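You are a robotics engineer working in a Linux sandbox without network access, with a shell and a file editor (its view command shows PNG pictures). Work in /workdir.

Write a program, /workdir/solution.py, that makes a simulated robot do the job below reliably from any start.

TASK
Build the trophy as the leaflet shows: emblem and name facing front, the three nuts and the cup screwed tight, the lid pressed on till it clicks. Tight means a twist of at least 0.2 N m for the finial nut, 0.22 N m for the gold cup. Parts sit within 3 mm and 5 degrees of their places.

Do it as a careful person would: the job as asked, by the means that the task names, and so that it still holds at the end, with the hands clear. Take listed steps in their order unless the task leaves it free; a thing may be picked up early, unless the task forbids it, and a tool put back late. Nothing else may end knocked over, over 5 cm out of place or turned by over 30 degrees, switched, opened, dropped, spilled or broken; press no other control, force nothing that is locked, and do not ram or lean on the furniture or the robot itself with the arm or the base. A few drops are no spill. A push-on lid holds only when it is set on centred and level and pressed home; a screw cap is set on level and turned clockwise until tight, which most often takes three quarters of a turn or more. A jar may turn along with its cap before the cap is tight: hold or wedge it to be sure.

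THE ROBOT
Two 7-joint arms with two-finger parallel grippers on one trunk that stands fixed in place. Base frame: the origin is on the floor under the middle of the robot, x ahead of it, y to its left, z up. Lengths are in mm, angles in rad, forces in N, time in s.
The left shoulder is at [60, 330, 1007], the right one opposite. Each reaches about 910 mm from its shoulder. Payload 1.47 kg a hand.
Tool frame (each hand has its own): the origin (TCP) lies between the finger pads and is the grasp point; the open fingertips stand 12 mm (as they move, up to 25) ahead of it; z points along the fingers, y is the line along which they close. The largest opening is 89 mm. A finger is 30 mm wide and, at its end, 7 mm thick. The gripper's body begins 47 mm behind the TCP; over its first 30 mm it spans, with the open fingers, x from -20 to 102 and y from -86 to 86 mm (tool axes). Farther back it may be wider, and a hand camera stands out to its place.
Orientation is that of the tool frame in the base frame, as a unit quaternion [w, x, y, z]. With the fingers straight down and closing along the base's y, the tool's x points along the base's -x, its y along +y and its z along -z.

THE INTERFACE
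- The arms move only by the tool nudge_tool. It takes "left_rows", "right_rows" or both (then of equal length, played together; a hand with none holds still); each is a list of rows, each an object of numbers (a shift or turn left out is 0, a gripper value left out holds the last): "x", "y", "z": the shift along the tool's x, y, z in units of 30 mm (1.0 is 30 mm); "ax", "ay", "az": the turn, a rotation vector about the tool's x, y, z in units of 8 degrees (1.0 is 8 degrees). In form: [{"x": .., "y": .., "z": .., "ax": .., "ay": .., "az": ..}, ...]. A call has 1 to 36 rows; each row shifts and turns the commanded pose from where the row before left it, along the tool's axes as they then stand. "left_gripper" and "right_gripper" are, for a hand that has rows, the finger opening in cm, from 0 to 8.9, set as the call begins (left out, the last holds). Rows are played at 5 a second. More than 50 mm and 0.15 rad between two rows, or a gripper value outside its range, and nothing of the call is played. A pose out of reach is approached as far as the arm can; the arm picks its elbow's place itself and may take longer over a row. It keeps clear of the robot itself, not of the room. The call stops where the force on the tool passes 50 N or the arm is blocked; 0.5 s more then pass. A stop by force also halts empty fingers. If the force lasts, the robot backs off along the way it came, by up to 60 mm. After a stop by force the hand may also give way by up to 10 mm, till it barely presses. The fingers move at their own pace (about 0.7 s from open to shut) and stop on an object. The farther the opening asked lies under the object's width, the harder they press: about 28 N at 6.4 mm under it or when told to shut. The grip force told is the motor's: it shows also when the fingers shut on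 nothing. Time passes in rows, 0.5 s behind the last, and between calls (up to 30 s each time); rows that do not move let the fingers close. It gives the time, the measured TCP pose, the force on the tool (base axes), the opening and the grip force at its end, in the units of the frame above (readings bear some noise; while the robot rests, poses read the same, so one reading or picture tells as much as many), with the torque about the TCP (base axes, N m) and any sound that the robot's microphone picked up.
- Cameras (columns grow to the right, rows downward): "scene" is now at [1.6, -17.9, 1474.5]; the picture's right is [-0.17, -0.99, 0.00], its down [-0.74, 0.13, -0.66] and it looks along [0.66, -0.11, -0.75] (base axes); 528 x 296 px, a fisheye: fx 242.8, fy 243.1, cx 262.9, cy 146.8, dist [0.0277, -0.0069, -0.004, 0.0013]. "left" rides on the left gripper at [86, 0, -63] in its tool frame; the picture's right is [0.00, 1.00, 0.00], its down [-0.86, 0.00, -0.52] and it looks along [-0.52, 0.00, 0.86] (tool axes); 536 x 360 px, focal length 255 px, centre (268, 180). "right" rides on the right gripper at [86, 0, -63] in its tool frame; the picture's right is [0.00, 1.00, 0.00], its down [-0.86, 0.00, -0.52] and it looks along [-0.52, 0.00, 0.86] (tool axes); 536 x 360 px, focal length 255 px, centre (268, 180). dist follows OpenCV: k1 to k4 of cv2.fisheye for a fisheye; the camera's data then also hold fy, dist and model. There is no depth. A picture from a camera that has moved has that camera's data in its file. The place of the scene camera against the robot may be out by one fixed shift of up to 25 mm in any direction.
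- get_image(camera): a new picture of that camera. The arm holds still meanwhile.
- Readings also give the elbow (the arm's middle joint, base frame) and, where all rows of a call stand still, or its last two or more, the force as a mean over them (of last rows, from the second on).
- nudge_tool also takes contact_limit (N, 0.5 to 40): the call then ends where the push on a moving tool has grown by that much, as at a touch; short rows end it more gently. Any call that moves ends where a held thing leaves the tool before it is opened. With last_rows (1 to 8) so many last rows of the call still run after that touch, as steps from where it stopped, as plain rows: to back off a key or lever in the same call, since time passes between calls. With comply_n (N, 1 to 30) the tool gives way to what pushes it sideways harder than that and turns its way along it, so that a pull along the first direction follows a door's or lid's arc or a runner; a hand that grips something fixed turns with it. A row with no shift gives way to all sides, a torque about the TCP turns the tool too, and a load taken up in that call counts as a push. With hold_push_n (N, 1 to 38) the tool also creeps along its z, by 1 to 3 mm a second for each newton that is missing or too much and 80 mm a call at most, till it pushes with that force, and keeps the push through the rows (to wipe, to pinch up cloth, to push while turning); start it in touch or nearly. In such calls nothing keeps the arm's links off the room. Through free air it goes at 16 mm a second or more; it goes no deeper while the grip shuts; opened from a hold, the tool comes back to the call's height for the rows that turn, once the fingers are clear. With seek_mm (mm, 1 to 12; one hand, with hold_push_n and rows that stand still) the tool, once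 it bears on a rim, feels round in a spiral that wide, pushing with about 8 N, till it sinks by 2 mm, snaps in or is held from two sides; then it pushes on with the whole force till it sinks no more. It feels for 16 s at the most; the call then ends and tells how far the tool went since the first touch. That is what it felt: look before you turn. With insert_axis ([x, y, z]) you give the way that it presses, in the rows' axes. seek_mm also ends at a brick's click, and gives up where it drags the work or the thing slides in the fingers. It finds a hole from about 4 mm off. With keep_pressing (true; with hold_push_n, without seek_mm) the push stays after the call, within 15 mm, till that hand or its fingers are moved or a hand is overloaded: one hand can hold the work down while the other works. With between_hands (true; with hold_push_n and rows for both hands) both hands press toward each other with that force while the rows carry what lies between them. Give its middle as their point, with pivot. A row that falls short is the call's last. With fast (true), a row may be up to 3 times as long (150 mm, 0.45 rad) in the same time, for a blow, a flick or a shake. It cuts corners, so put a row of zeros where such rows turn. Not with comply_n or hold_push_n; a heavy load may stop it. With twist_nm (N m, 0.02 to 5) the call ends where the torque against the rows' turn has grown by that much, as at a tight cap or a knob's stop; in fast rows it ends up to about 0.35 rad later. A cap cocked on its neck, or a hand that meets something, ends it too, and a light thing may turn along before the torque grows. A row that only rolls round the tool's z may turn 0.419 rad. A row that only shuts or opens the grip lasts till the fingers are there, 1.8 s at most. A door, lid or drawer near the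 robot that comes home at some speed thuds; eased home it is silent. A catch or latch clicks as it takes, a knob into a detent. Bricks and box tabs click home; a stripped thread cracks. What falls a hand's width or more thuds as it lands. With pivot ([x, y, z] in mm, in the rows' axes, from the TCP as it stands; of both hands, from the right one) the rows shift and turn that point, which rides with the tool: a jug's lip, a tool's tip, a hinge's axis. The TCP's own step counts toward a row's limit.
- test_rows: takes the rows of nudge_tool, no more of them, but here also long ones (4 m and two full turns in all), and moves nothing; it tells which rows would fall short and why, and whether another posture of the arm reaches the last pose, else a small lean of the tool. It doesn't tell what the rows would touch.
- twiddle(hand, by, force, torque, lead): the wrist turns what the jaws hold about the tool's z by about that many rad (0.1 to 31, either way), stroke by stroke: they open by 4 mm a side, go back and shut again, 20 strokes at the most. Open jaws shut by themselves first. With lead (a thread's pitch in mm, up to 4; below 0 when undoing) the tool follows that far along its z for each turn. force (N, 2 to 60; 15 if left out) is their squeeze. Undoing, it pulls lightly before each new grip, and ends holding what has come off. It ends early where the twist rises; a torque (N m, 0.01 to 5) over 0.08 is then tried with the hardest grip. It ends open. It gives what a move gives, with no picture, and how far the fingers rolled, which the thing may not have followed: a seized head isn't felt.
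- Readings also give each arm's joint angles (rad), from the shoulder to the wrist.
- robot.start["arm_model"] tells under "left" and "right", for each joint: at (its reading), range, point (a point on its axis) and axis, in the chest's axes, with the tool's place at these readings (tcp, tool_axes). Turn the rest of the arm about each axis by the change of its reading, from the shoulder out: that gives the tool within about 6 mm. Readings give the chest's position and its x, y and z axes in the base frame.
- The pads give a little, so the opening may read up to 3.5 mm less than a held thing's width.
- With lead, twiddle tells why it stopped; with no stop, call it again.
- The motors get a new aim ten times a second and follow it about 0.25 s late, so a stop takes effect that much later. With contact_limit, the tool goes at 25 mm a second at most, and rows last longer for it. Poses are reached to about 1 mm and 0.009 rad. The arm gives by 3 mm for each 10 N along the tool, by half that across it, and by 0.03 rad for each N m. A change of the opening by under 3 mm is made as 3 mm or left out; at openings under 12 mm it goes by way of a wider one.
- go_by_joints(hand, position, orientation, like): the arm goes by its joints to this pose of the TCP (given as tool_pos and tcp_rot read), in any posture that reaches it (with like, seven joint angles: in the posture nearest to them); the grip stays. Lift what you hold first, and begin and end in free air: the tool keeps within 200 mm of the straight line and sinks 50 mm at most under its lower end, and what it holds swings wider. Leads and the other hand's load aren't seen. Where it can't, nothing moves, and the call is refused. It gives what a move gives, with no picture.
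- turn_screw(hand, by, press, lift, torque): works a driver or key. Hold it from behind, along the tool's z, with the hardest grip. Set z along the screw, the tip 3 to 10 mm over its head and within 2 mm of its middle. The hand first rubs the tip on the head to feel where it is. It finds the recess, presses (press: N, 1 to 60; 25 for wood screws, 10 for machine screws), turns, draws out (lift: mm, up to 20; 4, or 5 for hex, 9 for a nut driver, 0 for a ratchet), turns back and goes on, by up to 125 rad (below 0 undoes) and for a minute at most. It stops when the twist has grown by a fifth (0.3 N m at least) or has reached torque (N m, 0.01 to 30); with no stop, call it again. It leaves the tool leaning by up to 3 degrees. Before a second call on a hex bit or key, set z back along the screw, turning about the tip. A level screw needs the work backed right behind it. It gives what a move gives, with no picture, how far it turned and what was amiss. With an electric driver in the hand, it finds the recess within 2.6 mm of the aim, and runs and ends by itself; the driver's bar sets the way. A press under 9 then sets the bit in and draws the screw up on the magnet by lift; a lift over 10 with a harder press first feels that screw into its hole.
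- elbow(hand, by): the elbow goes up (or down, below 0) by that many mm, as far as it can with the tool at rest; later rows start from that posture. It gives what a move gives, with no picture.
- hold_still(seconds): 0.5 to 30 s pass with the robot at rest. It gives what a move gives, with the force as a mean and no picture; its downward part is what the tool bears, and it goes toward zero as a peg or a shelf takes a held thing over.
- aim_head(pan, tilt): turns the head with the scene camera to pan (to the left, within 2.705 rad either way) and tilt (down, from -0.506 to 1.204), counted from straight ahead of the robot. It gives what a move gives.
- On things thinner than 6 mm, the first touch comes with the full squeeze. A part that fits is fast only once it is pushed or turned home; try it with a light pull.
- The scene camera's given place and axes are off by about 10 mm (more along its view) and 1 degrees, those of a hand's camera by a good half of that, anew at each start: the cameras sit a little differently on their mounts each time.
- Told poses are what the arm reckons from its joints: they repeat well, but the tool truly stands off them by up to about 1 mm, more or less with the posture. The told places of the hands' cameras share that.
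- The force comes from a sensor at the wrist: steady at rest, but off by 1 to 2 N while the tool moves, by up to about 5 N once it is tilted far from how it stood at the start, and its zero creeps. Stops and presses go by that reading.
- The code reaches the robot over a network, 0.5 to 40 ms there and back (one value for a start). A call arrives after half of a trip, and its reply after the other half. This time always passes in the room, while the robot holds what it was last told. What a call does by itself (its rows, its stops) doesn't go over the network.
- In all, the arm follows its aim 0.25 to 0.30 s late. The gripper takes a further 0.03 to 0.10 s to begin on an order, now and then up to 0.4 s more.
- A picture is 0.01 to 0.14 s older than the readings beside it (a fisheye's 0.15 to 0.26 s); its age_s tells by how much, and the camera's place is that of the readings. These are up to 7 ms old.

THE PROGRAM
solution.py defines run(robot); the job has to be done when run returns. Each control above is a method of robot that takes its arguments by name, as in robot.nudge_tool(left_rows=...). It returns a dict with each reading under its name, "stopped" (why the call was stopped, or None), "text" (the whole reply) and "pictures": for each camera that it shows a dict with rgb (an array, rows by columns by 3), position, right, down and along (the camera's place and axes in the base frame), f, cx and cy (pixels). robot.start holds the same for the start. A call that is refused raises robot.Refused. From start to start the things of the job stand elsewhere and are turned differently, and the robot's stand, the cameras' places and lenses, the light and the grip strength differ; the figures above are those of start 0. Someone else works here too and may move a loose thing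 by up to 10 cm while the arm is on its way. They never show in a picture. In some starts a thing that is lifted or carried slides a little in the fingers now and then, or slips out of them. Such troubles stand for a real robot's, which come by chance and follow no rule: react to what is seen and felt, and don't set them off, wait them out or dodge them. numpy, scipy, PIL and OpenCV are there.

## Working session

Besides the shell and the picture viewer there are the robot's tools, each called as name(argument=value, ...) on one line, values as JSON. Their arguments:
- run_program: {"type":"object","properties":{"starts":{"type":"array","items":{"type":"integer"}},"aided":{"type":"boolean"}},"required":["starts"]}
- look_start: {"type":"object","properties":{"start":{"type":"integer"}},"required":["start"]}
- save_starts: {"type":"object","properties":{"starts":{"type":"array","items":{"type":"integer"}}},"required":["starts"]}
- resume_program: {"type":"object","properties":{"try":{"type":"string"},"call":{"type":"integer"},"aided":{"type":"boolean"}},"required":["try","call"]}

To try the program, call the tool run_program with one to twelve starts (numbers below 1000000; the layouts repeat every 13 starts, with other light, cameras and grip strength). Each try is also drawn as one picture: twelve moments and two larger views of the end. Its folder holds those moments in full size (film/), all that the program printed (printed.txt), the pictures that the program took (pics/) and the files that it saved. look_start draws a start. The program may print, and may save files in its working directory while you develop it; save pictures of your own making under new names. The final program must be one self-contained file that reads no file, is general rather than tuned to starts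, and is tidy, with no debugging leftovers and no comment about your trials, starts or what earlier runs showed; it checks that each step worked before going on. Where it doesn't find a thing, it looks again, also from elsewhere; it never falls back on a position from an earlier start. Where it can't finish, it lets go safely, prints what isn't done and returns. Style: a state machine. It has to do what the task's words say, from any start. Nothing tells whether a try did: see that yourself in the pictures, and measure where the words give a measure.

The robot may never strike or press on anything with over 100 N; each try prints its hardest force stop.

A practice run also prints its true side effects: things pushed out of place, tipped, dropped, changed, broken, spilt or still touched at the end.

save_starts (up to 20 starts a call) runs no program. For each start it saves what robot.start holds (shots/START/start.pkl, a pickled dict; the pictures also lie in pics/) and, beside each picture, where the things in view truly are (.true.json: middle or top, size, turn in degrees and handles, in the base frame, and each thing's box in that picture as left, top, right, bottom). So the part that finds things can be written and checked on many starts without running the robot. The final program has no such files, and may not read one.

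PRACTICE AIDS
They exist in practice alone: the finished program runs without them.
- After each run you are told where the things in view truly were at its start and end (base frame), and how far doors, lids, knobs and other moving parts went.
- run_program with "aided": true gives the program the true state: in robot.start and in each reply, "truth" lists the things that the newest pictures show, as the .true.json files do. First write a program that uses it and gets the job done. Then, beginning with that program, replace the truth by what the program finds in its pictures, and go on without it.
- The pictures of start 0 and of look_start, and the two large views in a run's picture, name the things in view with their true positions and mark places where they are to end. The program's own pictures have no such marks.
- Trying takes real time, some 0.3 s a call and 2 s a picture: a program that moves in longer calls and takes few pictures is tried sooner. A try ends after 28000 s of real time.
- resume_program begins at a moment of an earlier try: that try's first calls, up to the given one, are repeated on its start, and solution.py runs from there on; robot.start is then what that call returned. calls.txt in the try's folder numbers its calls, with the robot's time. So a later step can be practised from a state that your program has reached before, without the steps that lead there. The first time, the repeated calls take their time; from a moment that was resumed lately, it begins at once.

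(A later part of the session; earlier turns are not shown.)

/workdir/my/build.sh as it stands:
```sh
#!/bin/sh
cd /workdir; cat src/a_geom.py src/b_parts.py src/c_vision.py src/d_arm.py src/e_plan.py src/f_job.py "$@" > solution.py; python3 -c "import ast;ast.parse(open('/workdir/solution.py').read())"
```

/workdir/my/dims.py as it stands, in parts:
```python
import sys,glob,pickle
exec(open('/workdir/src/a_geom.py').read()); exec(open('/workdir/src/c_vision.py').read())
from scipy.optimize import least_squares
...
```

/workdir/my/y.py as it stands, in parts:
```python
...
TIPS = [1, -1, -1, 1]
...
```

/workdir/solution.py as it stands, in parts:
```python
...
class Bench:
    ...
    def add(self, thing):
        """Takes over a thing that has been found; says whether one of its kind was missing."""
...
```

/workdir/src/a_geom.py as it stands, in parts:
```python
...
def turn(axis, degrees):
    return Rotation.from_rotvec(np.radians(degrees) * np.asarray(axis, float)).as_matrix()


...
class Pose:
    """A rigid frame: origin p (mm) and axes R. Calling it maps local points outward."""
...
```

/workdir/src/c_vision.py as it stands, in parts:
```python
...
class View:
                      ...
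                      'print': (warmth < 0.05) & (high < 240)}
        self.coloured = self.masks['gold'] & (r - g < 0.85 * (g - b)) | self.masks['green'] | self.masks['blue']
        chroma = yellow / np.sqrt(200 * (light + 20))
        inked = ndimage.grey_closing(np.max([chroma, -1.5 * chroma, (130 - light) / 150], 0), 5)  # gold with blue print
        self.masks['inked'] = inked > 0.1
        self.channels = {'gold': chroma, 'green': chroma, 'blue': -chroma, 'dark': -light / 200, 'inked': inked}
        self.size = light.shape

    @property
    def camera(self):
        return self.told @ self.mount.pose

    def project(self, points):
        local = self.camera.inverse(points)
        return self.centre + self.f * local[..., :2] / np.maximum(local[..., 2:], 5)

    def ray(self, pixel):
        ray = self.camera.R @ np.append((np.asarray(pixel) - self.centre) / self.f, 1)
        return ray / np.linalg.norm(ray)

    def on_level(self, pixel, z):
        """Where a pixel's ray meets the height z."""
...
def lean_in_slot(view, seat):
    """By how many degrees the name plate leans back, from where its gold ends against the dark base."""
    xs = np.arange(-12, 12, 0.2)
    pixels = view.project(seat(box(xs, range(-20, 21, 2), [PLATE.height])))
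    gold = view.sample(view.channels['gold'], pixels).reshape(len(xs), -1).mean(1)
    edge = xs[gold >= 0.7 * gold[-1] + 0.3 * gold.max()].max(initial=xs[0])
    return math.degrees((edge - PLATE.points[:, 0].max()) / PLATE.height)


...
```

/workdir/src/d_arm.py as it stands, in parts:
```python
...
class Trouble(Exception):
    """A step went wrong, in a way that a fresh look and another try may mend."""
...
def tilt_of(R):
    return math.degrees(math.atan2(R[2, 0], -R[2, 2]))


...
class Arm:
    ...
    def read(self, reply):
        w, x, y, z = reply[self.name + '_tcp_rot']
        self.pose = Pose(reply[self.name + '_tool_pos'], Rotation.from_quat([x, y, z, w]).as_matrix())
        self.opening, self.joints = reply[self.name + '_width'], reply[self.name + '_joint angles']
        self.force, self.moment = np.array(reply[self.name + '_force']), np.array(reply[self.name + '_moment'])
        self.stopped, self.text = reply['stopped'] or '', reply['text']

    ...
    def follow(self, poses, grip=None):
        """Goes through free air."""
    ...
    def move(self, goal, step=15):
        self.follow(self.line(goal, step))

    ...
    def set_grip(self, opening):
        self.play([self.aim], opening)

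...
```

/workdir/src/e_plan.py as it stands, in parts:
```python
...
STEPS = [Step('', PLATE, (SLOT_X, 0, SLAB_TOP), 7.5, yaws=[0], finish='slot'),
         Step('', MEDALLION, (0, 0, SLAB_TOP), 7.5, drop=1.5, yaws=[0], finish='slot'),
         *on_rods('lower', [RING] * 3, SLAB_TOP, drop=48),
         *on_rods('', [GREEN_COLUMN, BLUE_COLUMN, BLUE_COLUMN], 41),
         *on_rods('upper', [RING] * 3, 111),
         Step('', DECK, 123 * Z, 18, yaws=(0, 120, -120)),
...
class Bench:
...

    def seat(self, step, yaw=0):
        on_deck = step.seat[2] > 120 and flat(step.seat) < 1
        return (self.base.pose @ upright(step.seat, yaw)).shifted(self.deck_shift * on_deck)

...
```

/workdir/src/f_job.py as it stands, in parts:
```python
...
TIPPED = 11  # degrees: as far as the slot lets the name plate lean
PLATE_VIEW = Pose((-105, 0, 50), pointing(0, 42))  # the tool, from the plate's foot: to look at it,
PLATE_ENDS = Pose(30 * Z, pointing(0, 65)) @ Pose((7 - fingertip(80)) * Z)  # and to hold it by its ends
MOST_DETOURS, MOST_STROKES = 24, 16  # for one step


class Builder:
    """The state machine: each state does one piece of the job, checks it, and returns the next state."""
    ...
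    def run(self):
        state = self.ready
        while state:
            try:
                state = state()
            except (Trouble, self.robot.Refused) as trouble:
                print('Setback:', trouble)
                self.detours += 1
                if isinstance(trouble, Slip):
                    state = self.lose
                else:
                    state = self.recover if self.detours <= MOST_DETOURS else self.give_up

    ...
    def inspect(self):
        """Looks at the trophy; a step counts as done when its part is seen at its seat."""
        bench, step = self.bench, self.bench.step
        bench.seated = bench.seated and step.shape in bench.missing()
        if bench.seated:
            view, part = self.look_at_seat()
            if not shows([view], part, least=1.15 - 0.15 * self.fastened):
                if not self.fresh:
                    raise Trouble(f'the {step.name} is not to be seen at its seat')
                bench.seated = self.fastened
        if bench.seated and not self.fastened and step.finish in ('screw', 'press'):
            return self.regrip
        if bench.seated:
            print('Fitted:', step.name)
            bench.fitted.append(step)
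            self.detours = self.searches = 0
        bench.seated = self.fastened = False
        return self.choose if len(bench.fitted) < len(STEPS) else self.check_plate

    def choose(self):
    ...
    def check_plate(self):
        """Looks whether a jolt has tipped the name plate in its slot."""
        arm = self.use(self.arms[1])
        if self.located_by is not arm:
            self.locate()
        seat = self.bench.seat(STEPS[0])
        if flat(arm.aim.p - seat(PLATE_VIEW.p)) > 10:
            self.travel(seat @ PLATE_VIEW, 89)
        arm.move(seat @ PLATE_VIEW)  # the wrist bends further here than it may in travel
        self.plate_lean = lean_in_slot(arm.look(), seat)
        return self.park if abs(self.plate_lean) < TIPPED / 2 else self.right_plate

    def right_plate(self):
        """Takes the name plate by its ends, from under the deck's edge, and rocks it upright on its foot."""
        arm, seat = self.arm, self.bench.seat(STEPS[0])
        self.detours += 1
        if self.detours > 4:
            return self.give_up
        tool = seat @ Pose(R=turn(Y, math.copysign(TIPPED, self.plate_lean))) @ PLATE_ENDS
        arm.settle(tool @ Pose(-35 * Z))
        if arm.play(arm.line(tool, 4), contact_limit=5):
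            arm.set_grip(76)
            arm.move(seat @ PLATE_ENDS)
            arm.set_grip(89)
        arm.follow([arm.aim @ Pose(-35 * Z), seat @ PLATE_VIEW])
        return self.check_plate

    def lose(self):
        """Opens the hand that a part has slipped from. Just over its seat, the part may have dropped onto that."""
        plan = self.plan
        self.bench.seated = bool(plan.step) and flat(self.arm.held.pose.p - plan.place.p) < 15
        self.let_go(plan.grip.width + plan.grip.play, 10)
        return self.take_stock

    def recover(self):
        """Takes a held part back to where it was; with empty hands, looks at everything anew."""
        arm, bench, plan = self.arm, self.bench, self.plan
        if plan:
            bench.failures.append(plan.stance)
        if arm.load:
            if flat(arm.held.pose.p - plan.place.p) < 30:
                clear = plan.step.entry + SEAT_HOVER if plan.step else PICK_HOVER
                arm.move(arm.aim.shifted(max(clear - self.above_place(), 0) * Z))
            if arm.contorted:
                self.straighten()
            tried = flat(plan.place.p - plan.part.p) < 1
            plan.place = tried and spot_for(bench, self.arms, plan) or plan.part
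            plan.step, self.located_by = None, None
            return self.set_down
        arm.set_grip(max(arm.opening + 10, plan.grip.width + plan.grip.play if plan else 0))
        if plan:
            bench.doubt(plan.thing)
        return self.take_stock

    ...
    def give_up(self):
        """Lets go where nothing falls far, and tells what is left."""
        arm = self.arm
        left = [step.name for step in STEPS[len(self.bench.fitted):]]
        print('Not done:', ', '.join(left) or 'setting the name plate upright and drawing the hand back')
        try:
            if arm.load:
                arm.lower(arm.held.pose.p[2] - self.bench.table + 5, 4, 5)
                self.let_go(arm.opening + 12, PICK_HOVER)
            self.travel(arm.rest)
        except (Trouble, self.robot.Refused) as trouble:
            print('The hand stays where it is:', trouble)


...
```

```bash
cd /workdir; python3 - <<'E'
import re
def sub(path, a, b):
    s=open(path).read()
    assert s.count(a)==1,(path,a,s.count(a))
    open(path,'w').write(s.replace(a,b))
sub('src/c_vision.py',"""    edge = xs[gold >= 0.7 * gold[-1] + 0.3 * gold.max()].max(initial=xs[0])
""","""    edge = xs[gold >= 0.7 * gold[-1] + 0.3 * gold.max()].max(initial=xs[0]) - 0.9  # blur spreads the gold
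""")
sub('src/e_plan.py',"""    def seat(self, step, yaw=0):
""","""    @property
    def complete(self):
        return len(self.fitted) == len(STEPS)

    def seat(self, step, yaw=0):
""")
sub('src/f_job.py',"""        return self.choose if len(bench.fitted) < len(STEPS) else self.check_plate
""","""        return self.check_plate if bench.complete else self.choose
""")
sub('src/f_job.py',"""        return self.park if abs(self.plate_lean) < TIPPED / 2 else self.right_plate
""","""        if abs(self.plate_lean) < TIPPED / 2:
            return self.park
        self.detours += 1
        return self.right_plate if self.detours <= MOST_TOUCHES else self.give_up
""")
sub('src/f_job.py',"""        self.detours += 1
        if self.detours > 4:
            return self.give_up
        tool = seat @ Pose(R=turn(Y""","""        tool = seat @ Pose(R=turn(Y""")
sub('src/f_job.py',"""            arm.move(seat @ PLATE_ENDS)
            arm.set_grip(89)
        arm.follow([arm.aim @ Pose(-35 * Z), seat @ PLATE_VIEW])
        return self.check_plate
""","""            arm.move(seat @ PLATE_ENDS)
        return self.back_off

    def back_off(self):
        \"\"\"Opens the hand and, if it is under the deck's edge, draws it out.\"\"\"
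        arm = self.arm
        arm.set_grip(89)
        if tilt_of(arm.aim.R) > tilt_of(PLATE_VIEW.R) + 6:
            arm.follow([arm.aim @ Pose(-35 * Z), self.bench.seat(STEPS[0]) @ PLATE_VIEW])
        return self.check_plate
""")
sub('src/f_job.py',"""        arm, bench, plan = self.arm, self.bench, self.plan
        if plan:
            bench.failures""","""        arm, bench, plan = self.arm, self.bench, self.plan
        if bench.complete:
            return self.back_off if self.detours <= MOST_TOUCHES else self.give_up
        if plan:
            bench.failures""")
sub('src/f_job.py',"""MOST_DETOURS, MOST_STROKES = 24, 16  # for one step
""","""MOST_DETOURS, MOST_STROKES = 24, 16  # for one step
MOST_TOUCHES = 4  # to the finished trophy
""")
sub('src/f_job.py',"""'setting the name plate upright and drawing the hand back'""","""'making sure that the name plate stands upright'""")
E
cat my/z.py; cat my/y.py | head -80; cat my/dev.py | head -70
```

```text
RESUME = '/workdir/runs/030_start39/s0695_inspect.pkl'

# own drops onto the trophy, and own tipping of the plate
TROUBLES = 25; LIMIT = 9000
ON_BASE = {3: (20, 50), 4: (15, -45), 6: (15, -50), 9: (10, 55), 13: (25, 45), 16: (20, -48)}
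_offer = Builder.offer
def offer(b):
    k = len(b.bench.fitted)
    if k not in ON_BASE: return _offer(b)
    xy = ON_BASE.pop(k); b.robot.note('#### DROP on base', k)
    plan = b.plan; spot = b.bench.base.pose((*xy, 215 if k > 11 else 155))
    b.travel(b.over_place(0).shifted(spot - plan.place.p))
    pts = b.bench.obstacles(); d = 0
    while d < (70 if k > 11 else 110) and b.arm.room(b.arm.aim.shifted(-(d + 3) * Z), b.arm.opening + 10, pts) > 4: d += 3
    b.arm.move(b.arm.aim.shifted(-d * Z)); b.robot.note('   from', b.arm.held.bottom)
    b.let_go(b.arm.opening + 9, d); b.fresh = False
    return b.take_stock
Builder.offer = offer
TIPS = [1, -1, -1, 1]
def plate_truth(b): return [(o['centre'], o['yaw'], o['tilt']) for o in b.robot.truth or [] if o['name'] == 'name plate']
_check = Builder.check_plate
def check_plate(b):
    nxt = _check(b); b.robot.note('   plate lean %.1f' % b.plate_lean, plate_truth(b), b.bench.seat(STEPS[0]).p.round(1))
    if nxt == b.park and TIPS:
        arm, seat = b.arm, b.bench.seat(STEPS[0]); tool = seat @ PLATE_ENDS; b.robot.note('#### TIP', TIPS[0])
        start = arm.aim; arm.settle(tool @ Pose(-35 * Z)); arm.play(arm.line(tool, 4), contact_limit=5); arm.set_grip(76); b.robot.note('   joints', arm.joints)
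        arm.move(seat @ Pose(R=turn(Y, 13 * TIPS.pop(0))) @ PLATE_ENDS); arm.set_grip(89); b.robot.note('   joints', arm.joints); arm.follow([arm.aim @ Pose(-35 * Z), start]); b.robot.note('   joints', arm.joints)
        return b.check_plate
    return nxt
Builder.check_plate = check_plate


# ---------------------------------------------------------------- development only
import pickle, os, re, time, io
class Logged:
    def __init__(s, robot, n=0):
        s._r = robot; s.n = n; s.start = robot.start; s.Refused = robot.Refused; s.last = {k: v for k, v in robot.start.items() if k not in ('pictures', 'arm_model')}; s.f = open('log.txt', 'a'); s.truth = None
    def note(s, *a): print(*a, file=s.f, flush=True)
    def __getattr__(s, name):
        def call(**kw):
            try: r = getattr(s._r, name)(**kw)
            except s.Refused as e: s.n += 1; s.note(s.n, 'REFUSED', name, e); raise
            s.n += 1
            if name == 'get_image':
                pic = dict(r['pictures'][kw['camera']]); s.truth = r.get('truth')
                pickle.dump((pic, s.truth, s.last), open('p%04d_%s.pkl' % (s.n, kw['camera']), 'wb')); s.note(s.n, 'picture', kw['camera'])
            elif 'left_tool_pos' in r:
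                s.last = {k: v for k, v in r.items() if k != 'pictures'}
                h = kw.get('hand') or ('left' if 'left_rows' in kw else 'right')
                o = {k: (len(v) if k.endswith('rows') else v if isinstance(v, (bool, str)) else np.round(v, 2).tolist()) for k, v in kw.items() if k not in ('hand', 'orientation', 'like', 'insert_axis')}
                s.note(s.n, name[:2], h[0], ' '.join('%s=%s' % (k.replace(h + '_', '')[:5], v) for k, v in o.items()), '>', r[h + '_tool_pos'], 'F', r[h + '_force'], 'Mz', r[h + '_moment'][2], 'w', r[h + '_width'], 't', r['t'], words(r))
            return r
        return call
def words(r):
    t = ' '.join(l for l in r['text'].split('\n') if not re.match(r'(\w+ joints allow a turn about the tool.s z of|\w+_mean force|t|left_\w+|right_\w+|left_joint angles|right_joint angles|chest \w+|head pan, tilt|truth):', l))
    t = re.sub(r"stopped in row (\d+) \(\w+ hand\): the force on the tool changed by as much as was asked; the commanded pose now lies on the row's line, as far along as the tool got", r'TOUCH\1', t)
    return t.replace('; the commanded pose is now the measured one', '')[:300]
def _known():
    k = {n: v for n, v in globals().items() if isinstance(v, (type, Shape))}
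    k.update({'step%d' % i: v for i, v in enumerate(STEPS)}); k.update({'grip ' + sh.name: v for sh, v in GRIPS.items()}); k.update({'shift ' + sh.name: v for sh, v in SHIFTING_GRIPS.items()})
    return k
def dump_state(b, state):
    ids = {id(v): n for n, v in _known().items() if not isinstance(v, type) or v.__module__ == __name__}; ids[id(b.robot)] = 'robot'
    class P(pickle.Pickler):
        def persistent_id(s, o): return ids.get(id(o))
    with open('s%04d_%s.pkl' % (b.robot.n, state), 'wb') as f: P(f).dump((b.robot.n, state, b.__dict__))
def load_state(f, robot):
    k = _known(); k['robot'] = robot
    class U(pickle.Unpickler):
        def persistent_load(s, n): return k[n]
    return U(open(f, 'rb')).load()
LOG = [None]
_fit = fit
def fit(views, things, *a, **k):
    before = [t.pose for t in things]; out = _fit(views, things, *a, **k)
    import sys; who = sys._getframe(1).f_code.co_name
    if LOG[0] and who in ('locate', 'shows', 'check_hold') and len(views) == 1:
        t = things[0]; tr = [o for o in (LOG[0].truth or []) if np.linalg.norm(np.array(o['centre']) - t.middle) < 25]
        LOG[0].note('   ', who, t.shape.name, '%.2f/%d' % out[0], 'at', t.middle.round(1), 'yaw %.1f lean %.1f' % (t.pose.yaw, t.pose.lean), 'moved', (t.pose.p - before[0].p).round(1), [(o['centre'], o['yaw'], o['tilt']) for o in tr[:1]] or '')
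    return out
STATES = 'ready take_stock inspect choose drag fetch set_down offer slot_in slide_on start_thread wind tighten press regrip check_plate right_plate lose recover park give_up'.split()
def desc(t): return '%s %s lean %.0f top>%.0f yaw %.0f' % (t.shape.name, t.middle.round(1), t.pose.lean, bearing(t.pose.R[:, 2]), t.pose.yaw)
def near(p, d=25): return [(o['name'], o['centre'], o['yaw'], o['tilt']) for o in (LOG[0].truth or []) if np.linalg.norm(np.array(o['centre']) - p) < d][:1] or ''
_examine = examine
def examine(views, spot, shapes, known, table, least):
    t = _examine(views, spot, shapes, known, table, least)
    LOG[0].note('    examine', spot.round(), [s.name for s in shapes], '->', t and desc(t), near(t.middle if t else spot)); return t
def _wrap(name):
    f = getattr(Builder, name)
    def g(self):
        r = self.robot; p = self.plan
        if name in ('choose', 'recover', 'lose', 'offer', 'inspect', 'tighten', 'take_stock'): dump_state(self, name)
        if name in ('choose', 'take_stock') and (time.time() - T0 > LIMIT or r.troubles > TROUBLES): r.note('!! CAPPED'); print('CAPPED'); return None
        extra = ''
        if name == 'fetch':
            g_ = p.place @ p.hold.inverse
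            extra = '%s %s | w %.1f az %.0f tilt %.0f -> %s' % (p.arm.name, desc(p.thing), p.grip.width, azimuth_of(p.tool), tilt_of(p.tool.R), p.step.name if p.step else '%s az %.0f tilt %.0f lean %.0f hold %s' % (p.place.p[:2].round(), azimuth_of(g_), tilt_of(g_.R), p.place.lean, p.hold(getattr(p.grip, 'centre', 0 * Z)).round(1)))
        if name != 'wind' or not self.strokes: r.note('==', name, '[%d]' % len(self.bench.fitted), extra, '' if name not in ('choose',) else 'real %.0f' % (time.time() - T0))
        if name == 'choose' and HOOK: 
            alt = HOOK(self)
```

```bash
cd /workdir; my/build.sh; awk 'length>120{print FILENAME": "FNR}' solution.py; python3 -m pyflakes solution.py 2>&1 | head; python3 - <<'E'
import ast,re
s=open('/workdir/solution.py').read()
t=ast.parse(s)
names=set()
for n in ast.walk(t):
    if isinstance(n,(ast.FunctionDef,ast.ClassDef)): names.add(n.name)
    if isinstance(n,ast.Name) and isinstance(n.ctx,ast.Store): names.add(n.id)
    if isinstance(n,ast.Attribute) and isinstance(n.ctx,ast.Store): names.add(n.attr)
for n in sorted(names):
    if len(re.findall(r'\b'+re.escape(n)+r'\b',s))<2: print(n)
E
ls runs | tail -20; sed -n 1,40p my/fake.py
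```

```text
python3.13: No module named pyflakes
__call__
__matmul__
031_start107
031_start108
031_start109
031_start110
031_start111
031_start112
031_start113
031_start114
031_start116
032_start108
033_start108
034_start108
035_start108
036_start108
037_start110
038_start110
039_start110
040_start39
041_start39
042_start39
"""kinematic stand-in: runs the real state machine without physics or pictures"""
import lib; from lib import *; from t8 import stock
class R:
    class Refused(Exception): pass
    def __init__(s):
        s.start=Fake.start; s.P={h:Pose(s.start[h+'_tool_pos'],q2R(s.start[h+'_tcp_rot'])) for h in('left','right')}; s.w={'left':89,'right':89}; s.n=0; s.rows=0; s.turned=0; s.fz=0; s.mz=0
    def reply(s,stopped=None,text=''):
        s.n+=1; d={'stopped':stopped,'text':text}
        for h,P in s.P.items():
            x,y,z,w=Rotation.from_matrix(P.R).as_quat(); d.update({h+'_tool_pos':P.p,h+'_tcp_rot':[w,x,y,z],h+'_width':s.w[h],h+'_force':[0,0,s.fz],h+'_moment':[0,0,s.mz],h+'_joint angles':[0,0,0,1,0,1,0]})
        return d
    def go_by_joints(s,hand,position,orientation,like): s.P[hand]=Pose(position,q2R(orientation)); return s.reply()
    def twiddle(s,**k): return s.reply('rose to the torque asked for')
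    def nudge_tool(s,**k):
        h='left' if 'left_rows' in k else 'right'; b=s.b; st=s.state; assert 1<=len(k[h+'_rows'])<=36; s.fz=0; text=''
        if h+'_gripper' in k:
            g=k[h+'_gripper']*10; assert 0<=g<=89
            s.w[h]=max(g,14) if st=='drag' else max(g,b.plan.grip.width) if b.plan and st in('fetch','wind','tighten') and g<s.w[h] else g
        for r in k[h+'_rows']:
            d=np.array([r['x'],r['y'],r['z']])*30; a=np.radians(8)*np.array([r['ax'],r['ay'],r['az']]); s.rows+=1
            assert np.linalg.norm(d)<=50 and (np.linalg.norm(a)<=0.15 or (np.linalg.norm(a[:2])<1e-3 and abs(a[2])<=0.419)),(st,d,a)
            new=s.P[h]@Pose(d,Rotation.from_rotvec(a).as_matrix()); arm=b.arm
            if arm.slack(new)<-4 and arm.slack(new)!=-1 or abs(azimuth_of(new)-arm.radial(new.p))>155: s.warn.add((st,b.bench.step.name if len(b.bench.fitted)<19 else '',round(arm.slack(new)/5)*5))
            if 'contact_limit' in k and arm.load:
                floor=b.plan.place.p[2]+(b.plan.step.entry if st=='start_thread' else 1.7 if st=='press' else 0); under=floor-(new@arm.load.pose).p[2]
                if under>0: s.P[h]=new.shifted(under*Z); s.turned=0; return s.reply("on the row's line")
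            s.P[h]=new
            if 'twist_nm' in k:
                s.turned+=np.degrees(a[2])
                if s.turned>1500: return s.reply('twist')
        if st=='start_thread' and d[2]<-5: s.fz=-5
        s.mz=s.mz+0.05 if st=='tighten' and a[2]>0.01 else 0
        return s.reply(text='snap' if st=='press' else '')
class V:
    def __init__(s,m): s.mount=m
    def hidden(s,*a): return None
def one(n):
    r=R(); r.warn=set(); b=r.b=Builder(r); out=[]; t0=time.process_time()
    lib.shows=lambda *a,**k:True; lib.strays=lambda *a:False; lib.fit=lambda v,t,*a,**k:[(1,100)]*len(t); Arm.look=lambda s:V(s.mount); lib.print=lambda *a:None
    def cal(v,t): b.arm.mount.known=True; return t
```

```bash
cd /workdir; sed -i 's/check_plate right_plate lose/check_plate right_plate back_off lose/' my/dev.py; cat > my/y2.py <<'E'

TIPS[:] = [-1, 1]
ONCE = [1]
_back = Builder.back_off
def back_off(b):
    if ONCE:
        ONCE.pop(); raise Trouble('test of the way out')
    b.detours = 0
    return _back(b)
Builder.back_off = back_off
E
my/build.sh my/dev.py my/y.py my/y2.py my/z.py
```

```text
(no output)
```

resume_program(try="030_start39", call=695, aided=true)

```text
start 39: the program ran to its end; ended at 1449 s after 39 calls; force stops 0; side effects: none; picture: runs/043_start39/film.png
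truly, at the start (base frame, mm): gold ring middle [610.0, 43.0, 746.0], turned -80.0 degrees; gold ring middle [735.0, 105.0, 746.0], turned -94.0 degrees; blue column middle [805.0, 133.0, 775.0], turned -73.0 degrees; gold ring middle [643.0, 120.0, 746.0], turned -88.0 degrees; gold ring middle [604.0, 177.0, 746.0], turned -105.0 degrees; blue column middle [742.0, 160.0, 775.0], turned -92.0 degrees; gold ring middle [590.0, 259.0, 746.0], turned -96.0 degrees; gold ring middle [687.0, 255.0, 746.0], turned -69.0 degrees; green column middle [768.0, 261.0, 775.0], turned -88.0 degrees; emblem medallion middle [800.0, 346.0, 768.0], turned -120.0 degrees; name plate middle [665.0, 365.0, 763.0], turned -94.0 degrees; trophy deck middle [747.0, -228.0, 774.0], turned -83.0 degrees; cup stem middle [612.0, -295.0, 753.0], turned -101.0 degrees; green collar middle [675.0, -383.0, 745.0], turned -90.0 degrees; finial nut middle [596.0, -123.0, 753.0], turned -65.0 degrees; finial nut middle [594.0, -182.0, 753.0], turned -85.0 degrees
truly, at the end (base frame, mm): blue column middle [606.0, -4.0, 816.0], turned -88.0 degrees; blue column middle [606.0, -105.0, 816.0], turned -120.0 degrees; name plate middle [561.0, -54.0, 786.0], turned -90.0 degrees; trophy deck middle [635.0, -54.0, 897.0], turned -90.0 degrees; cup stem middle [635.0, -54.0, 900.0], turned -72.0 degrees; finial nut middle [606.0, -4.0, 886.0], turned 69.0 degrees; finial nut middle [605.0, -105.0, 886.0], turned 146.0 degrees; gold cup middle [635.0, -54.0, 956.0], turned -90.0 degrees; cup lid middle [635.0, -54.0, 1001.0], turned -87.0 degrees; plate holder middle [664.0, 366.0, 747.0], turned -96.0 degrees
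Fitted: lid
Setback: test of the way out
The trophy is built.
```

```bash
cd /workdir; grep -E "==|lean|####|!!" runs/043_start39/log.txt | cut -c1-200; my/build.sh; cp solution.py my/final_b.py; tail -5 solution.py
```

```text
== inspect [18]  
    locate deck 0.81/134 at [635.6 -54.2 897. ] yaw -0.1 lean 0.0 moved [-0.1  0.2  0. ] [([635.0, -54.0, 897.0], -90.0, 0)]
    shows lid 0.91/123 at [ 636.1  -53.2 1002.7] yaw -165.1 lean 0.0 moved [0.5 0.9 0. ] [([635.0, -54.0, 1001.0], -87.0, 0)]
== check_plate [19]  
   plate lean -0.2 [([561.0, -55.0, 786.0], -91.0, 0)] [560.5 -54.3 769. ]
#### TIP -1
== check_plate [19]  
   plate lean -9.3 [([559.0, -55.0, 786.0], -90.0, 11)] [560.5 -54.3 769. ]
== right_plate [19]  
== recover [19]  
== back_off [19]  
== check_plate [19]  
   plate lean 0.5 [([562.0, -55.0, 786.0], -90.0, 0)] [560.5 -54.3 769. ]
#### TIP 1
== check_plate [19]  
   plate lean 9.9 [([564.0, -55.0, 786.0], -90.0, 11)] [560.5 -54.3 769. ]
== right_plate [19]  
== back_off [19]  
== check_plate [19]  
   plate lean 0.5 [([561.0, -54.0, 786.0], -90.0, 0)] [560.5 -54.3 769. ]
== park [19]  
            print('The hand stays where it is:', trouble)


def run(robot):
    Builder(robot).run()
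```

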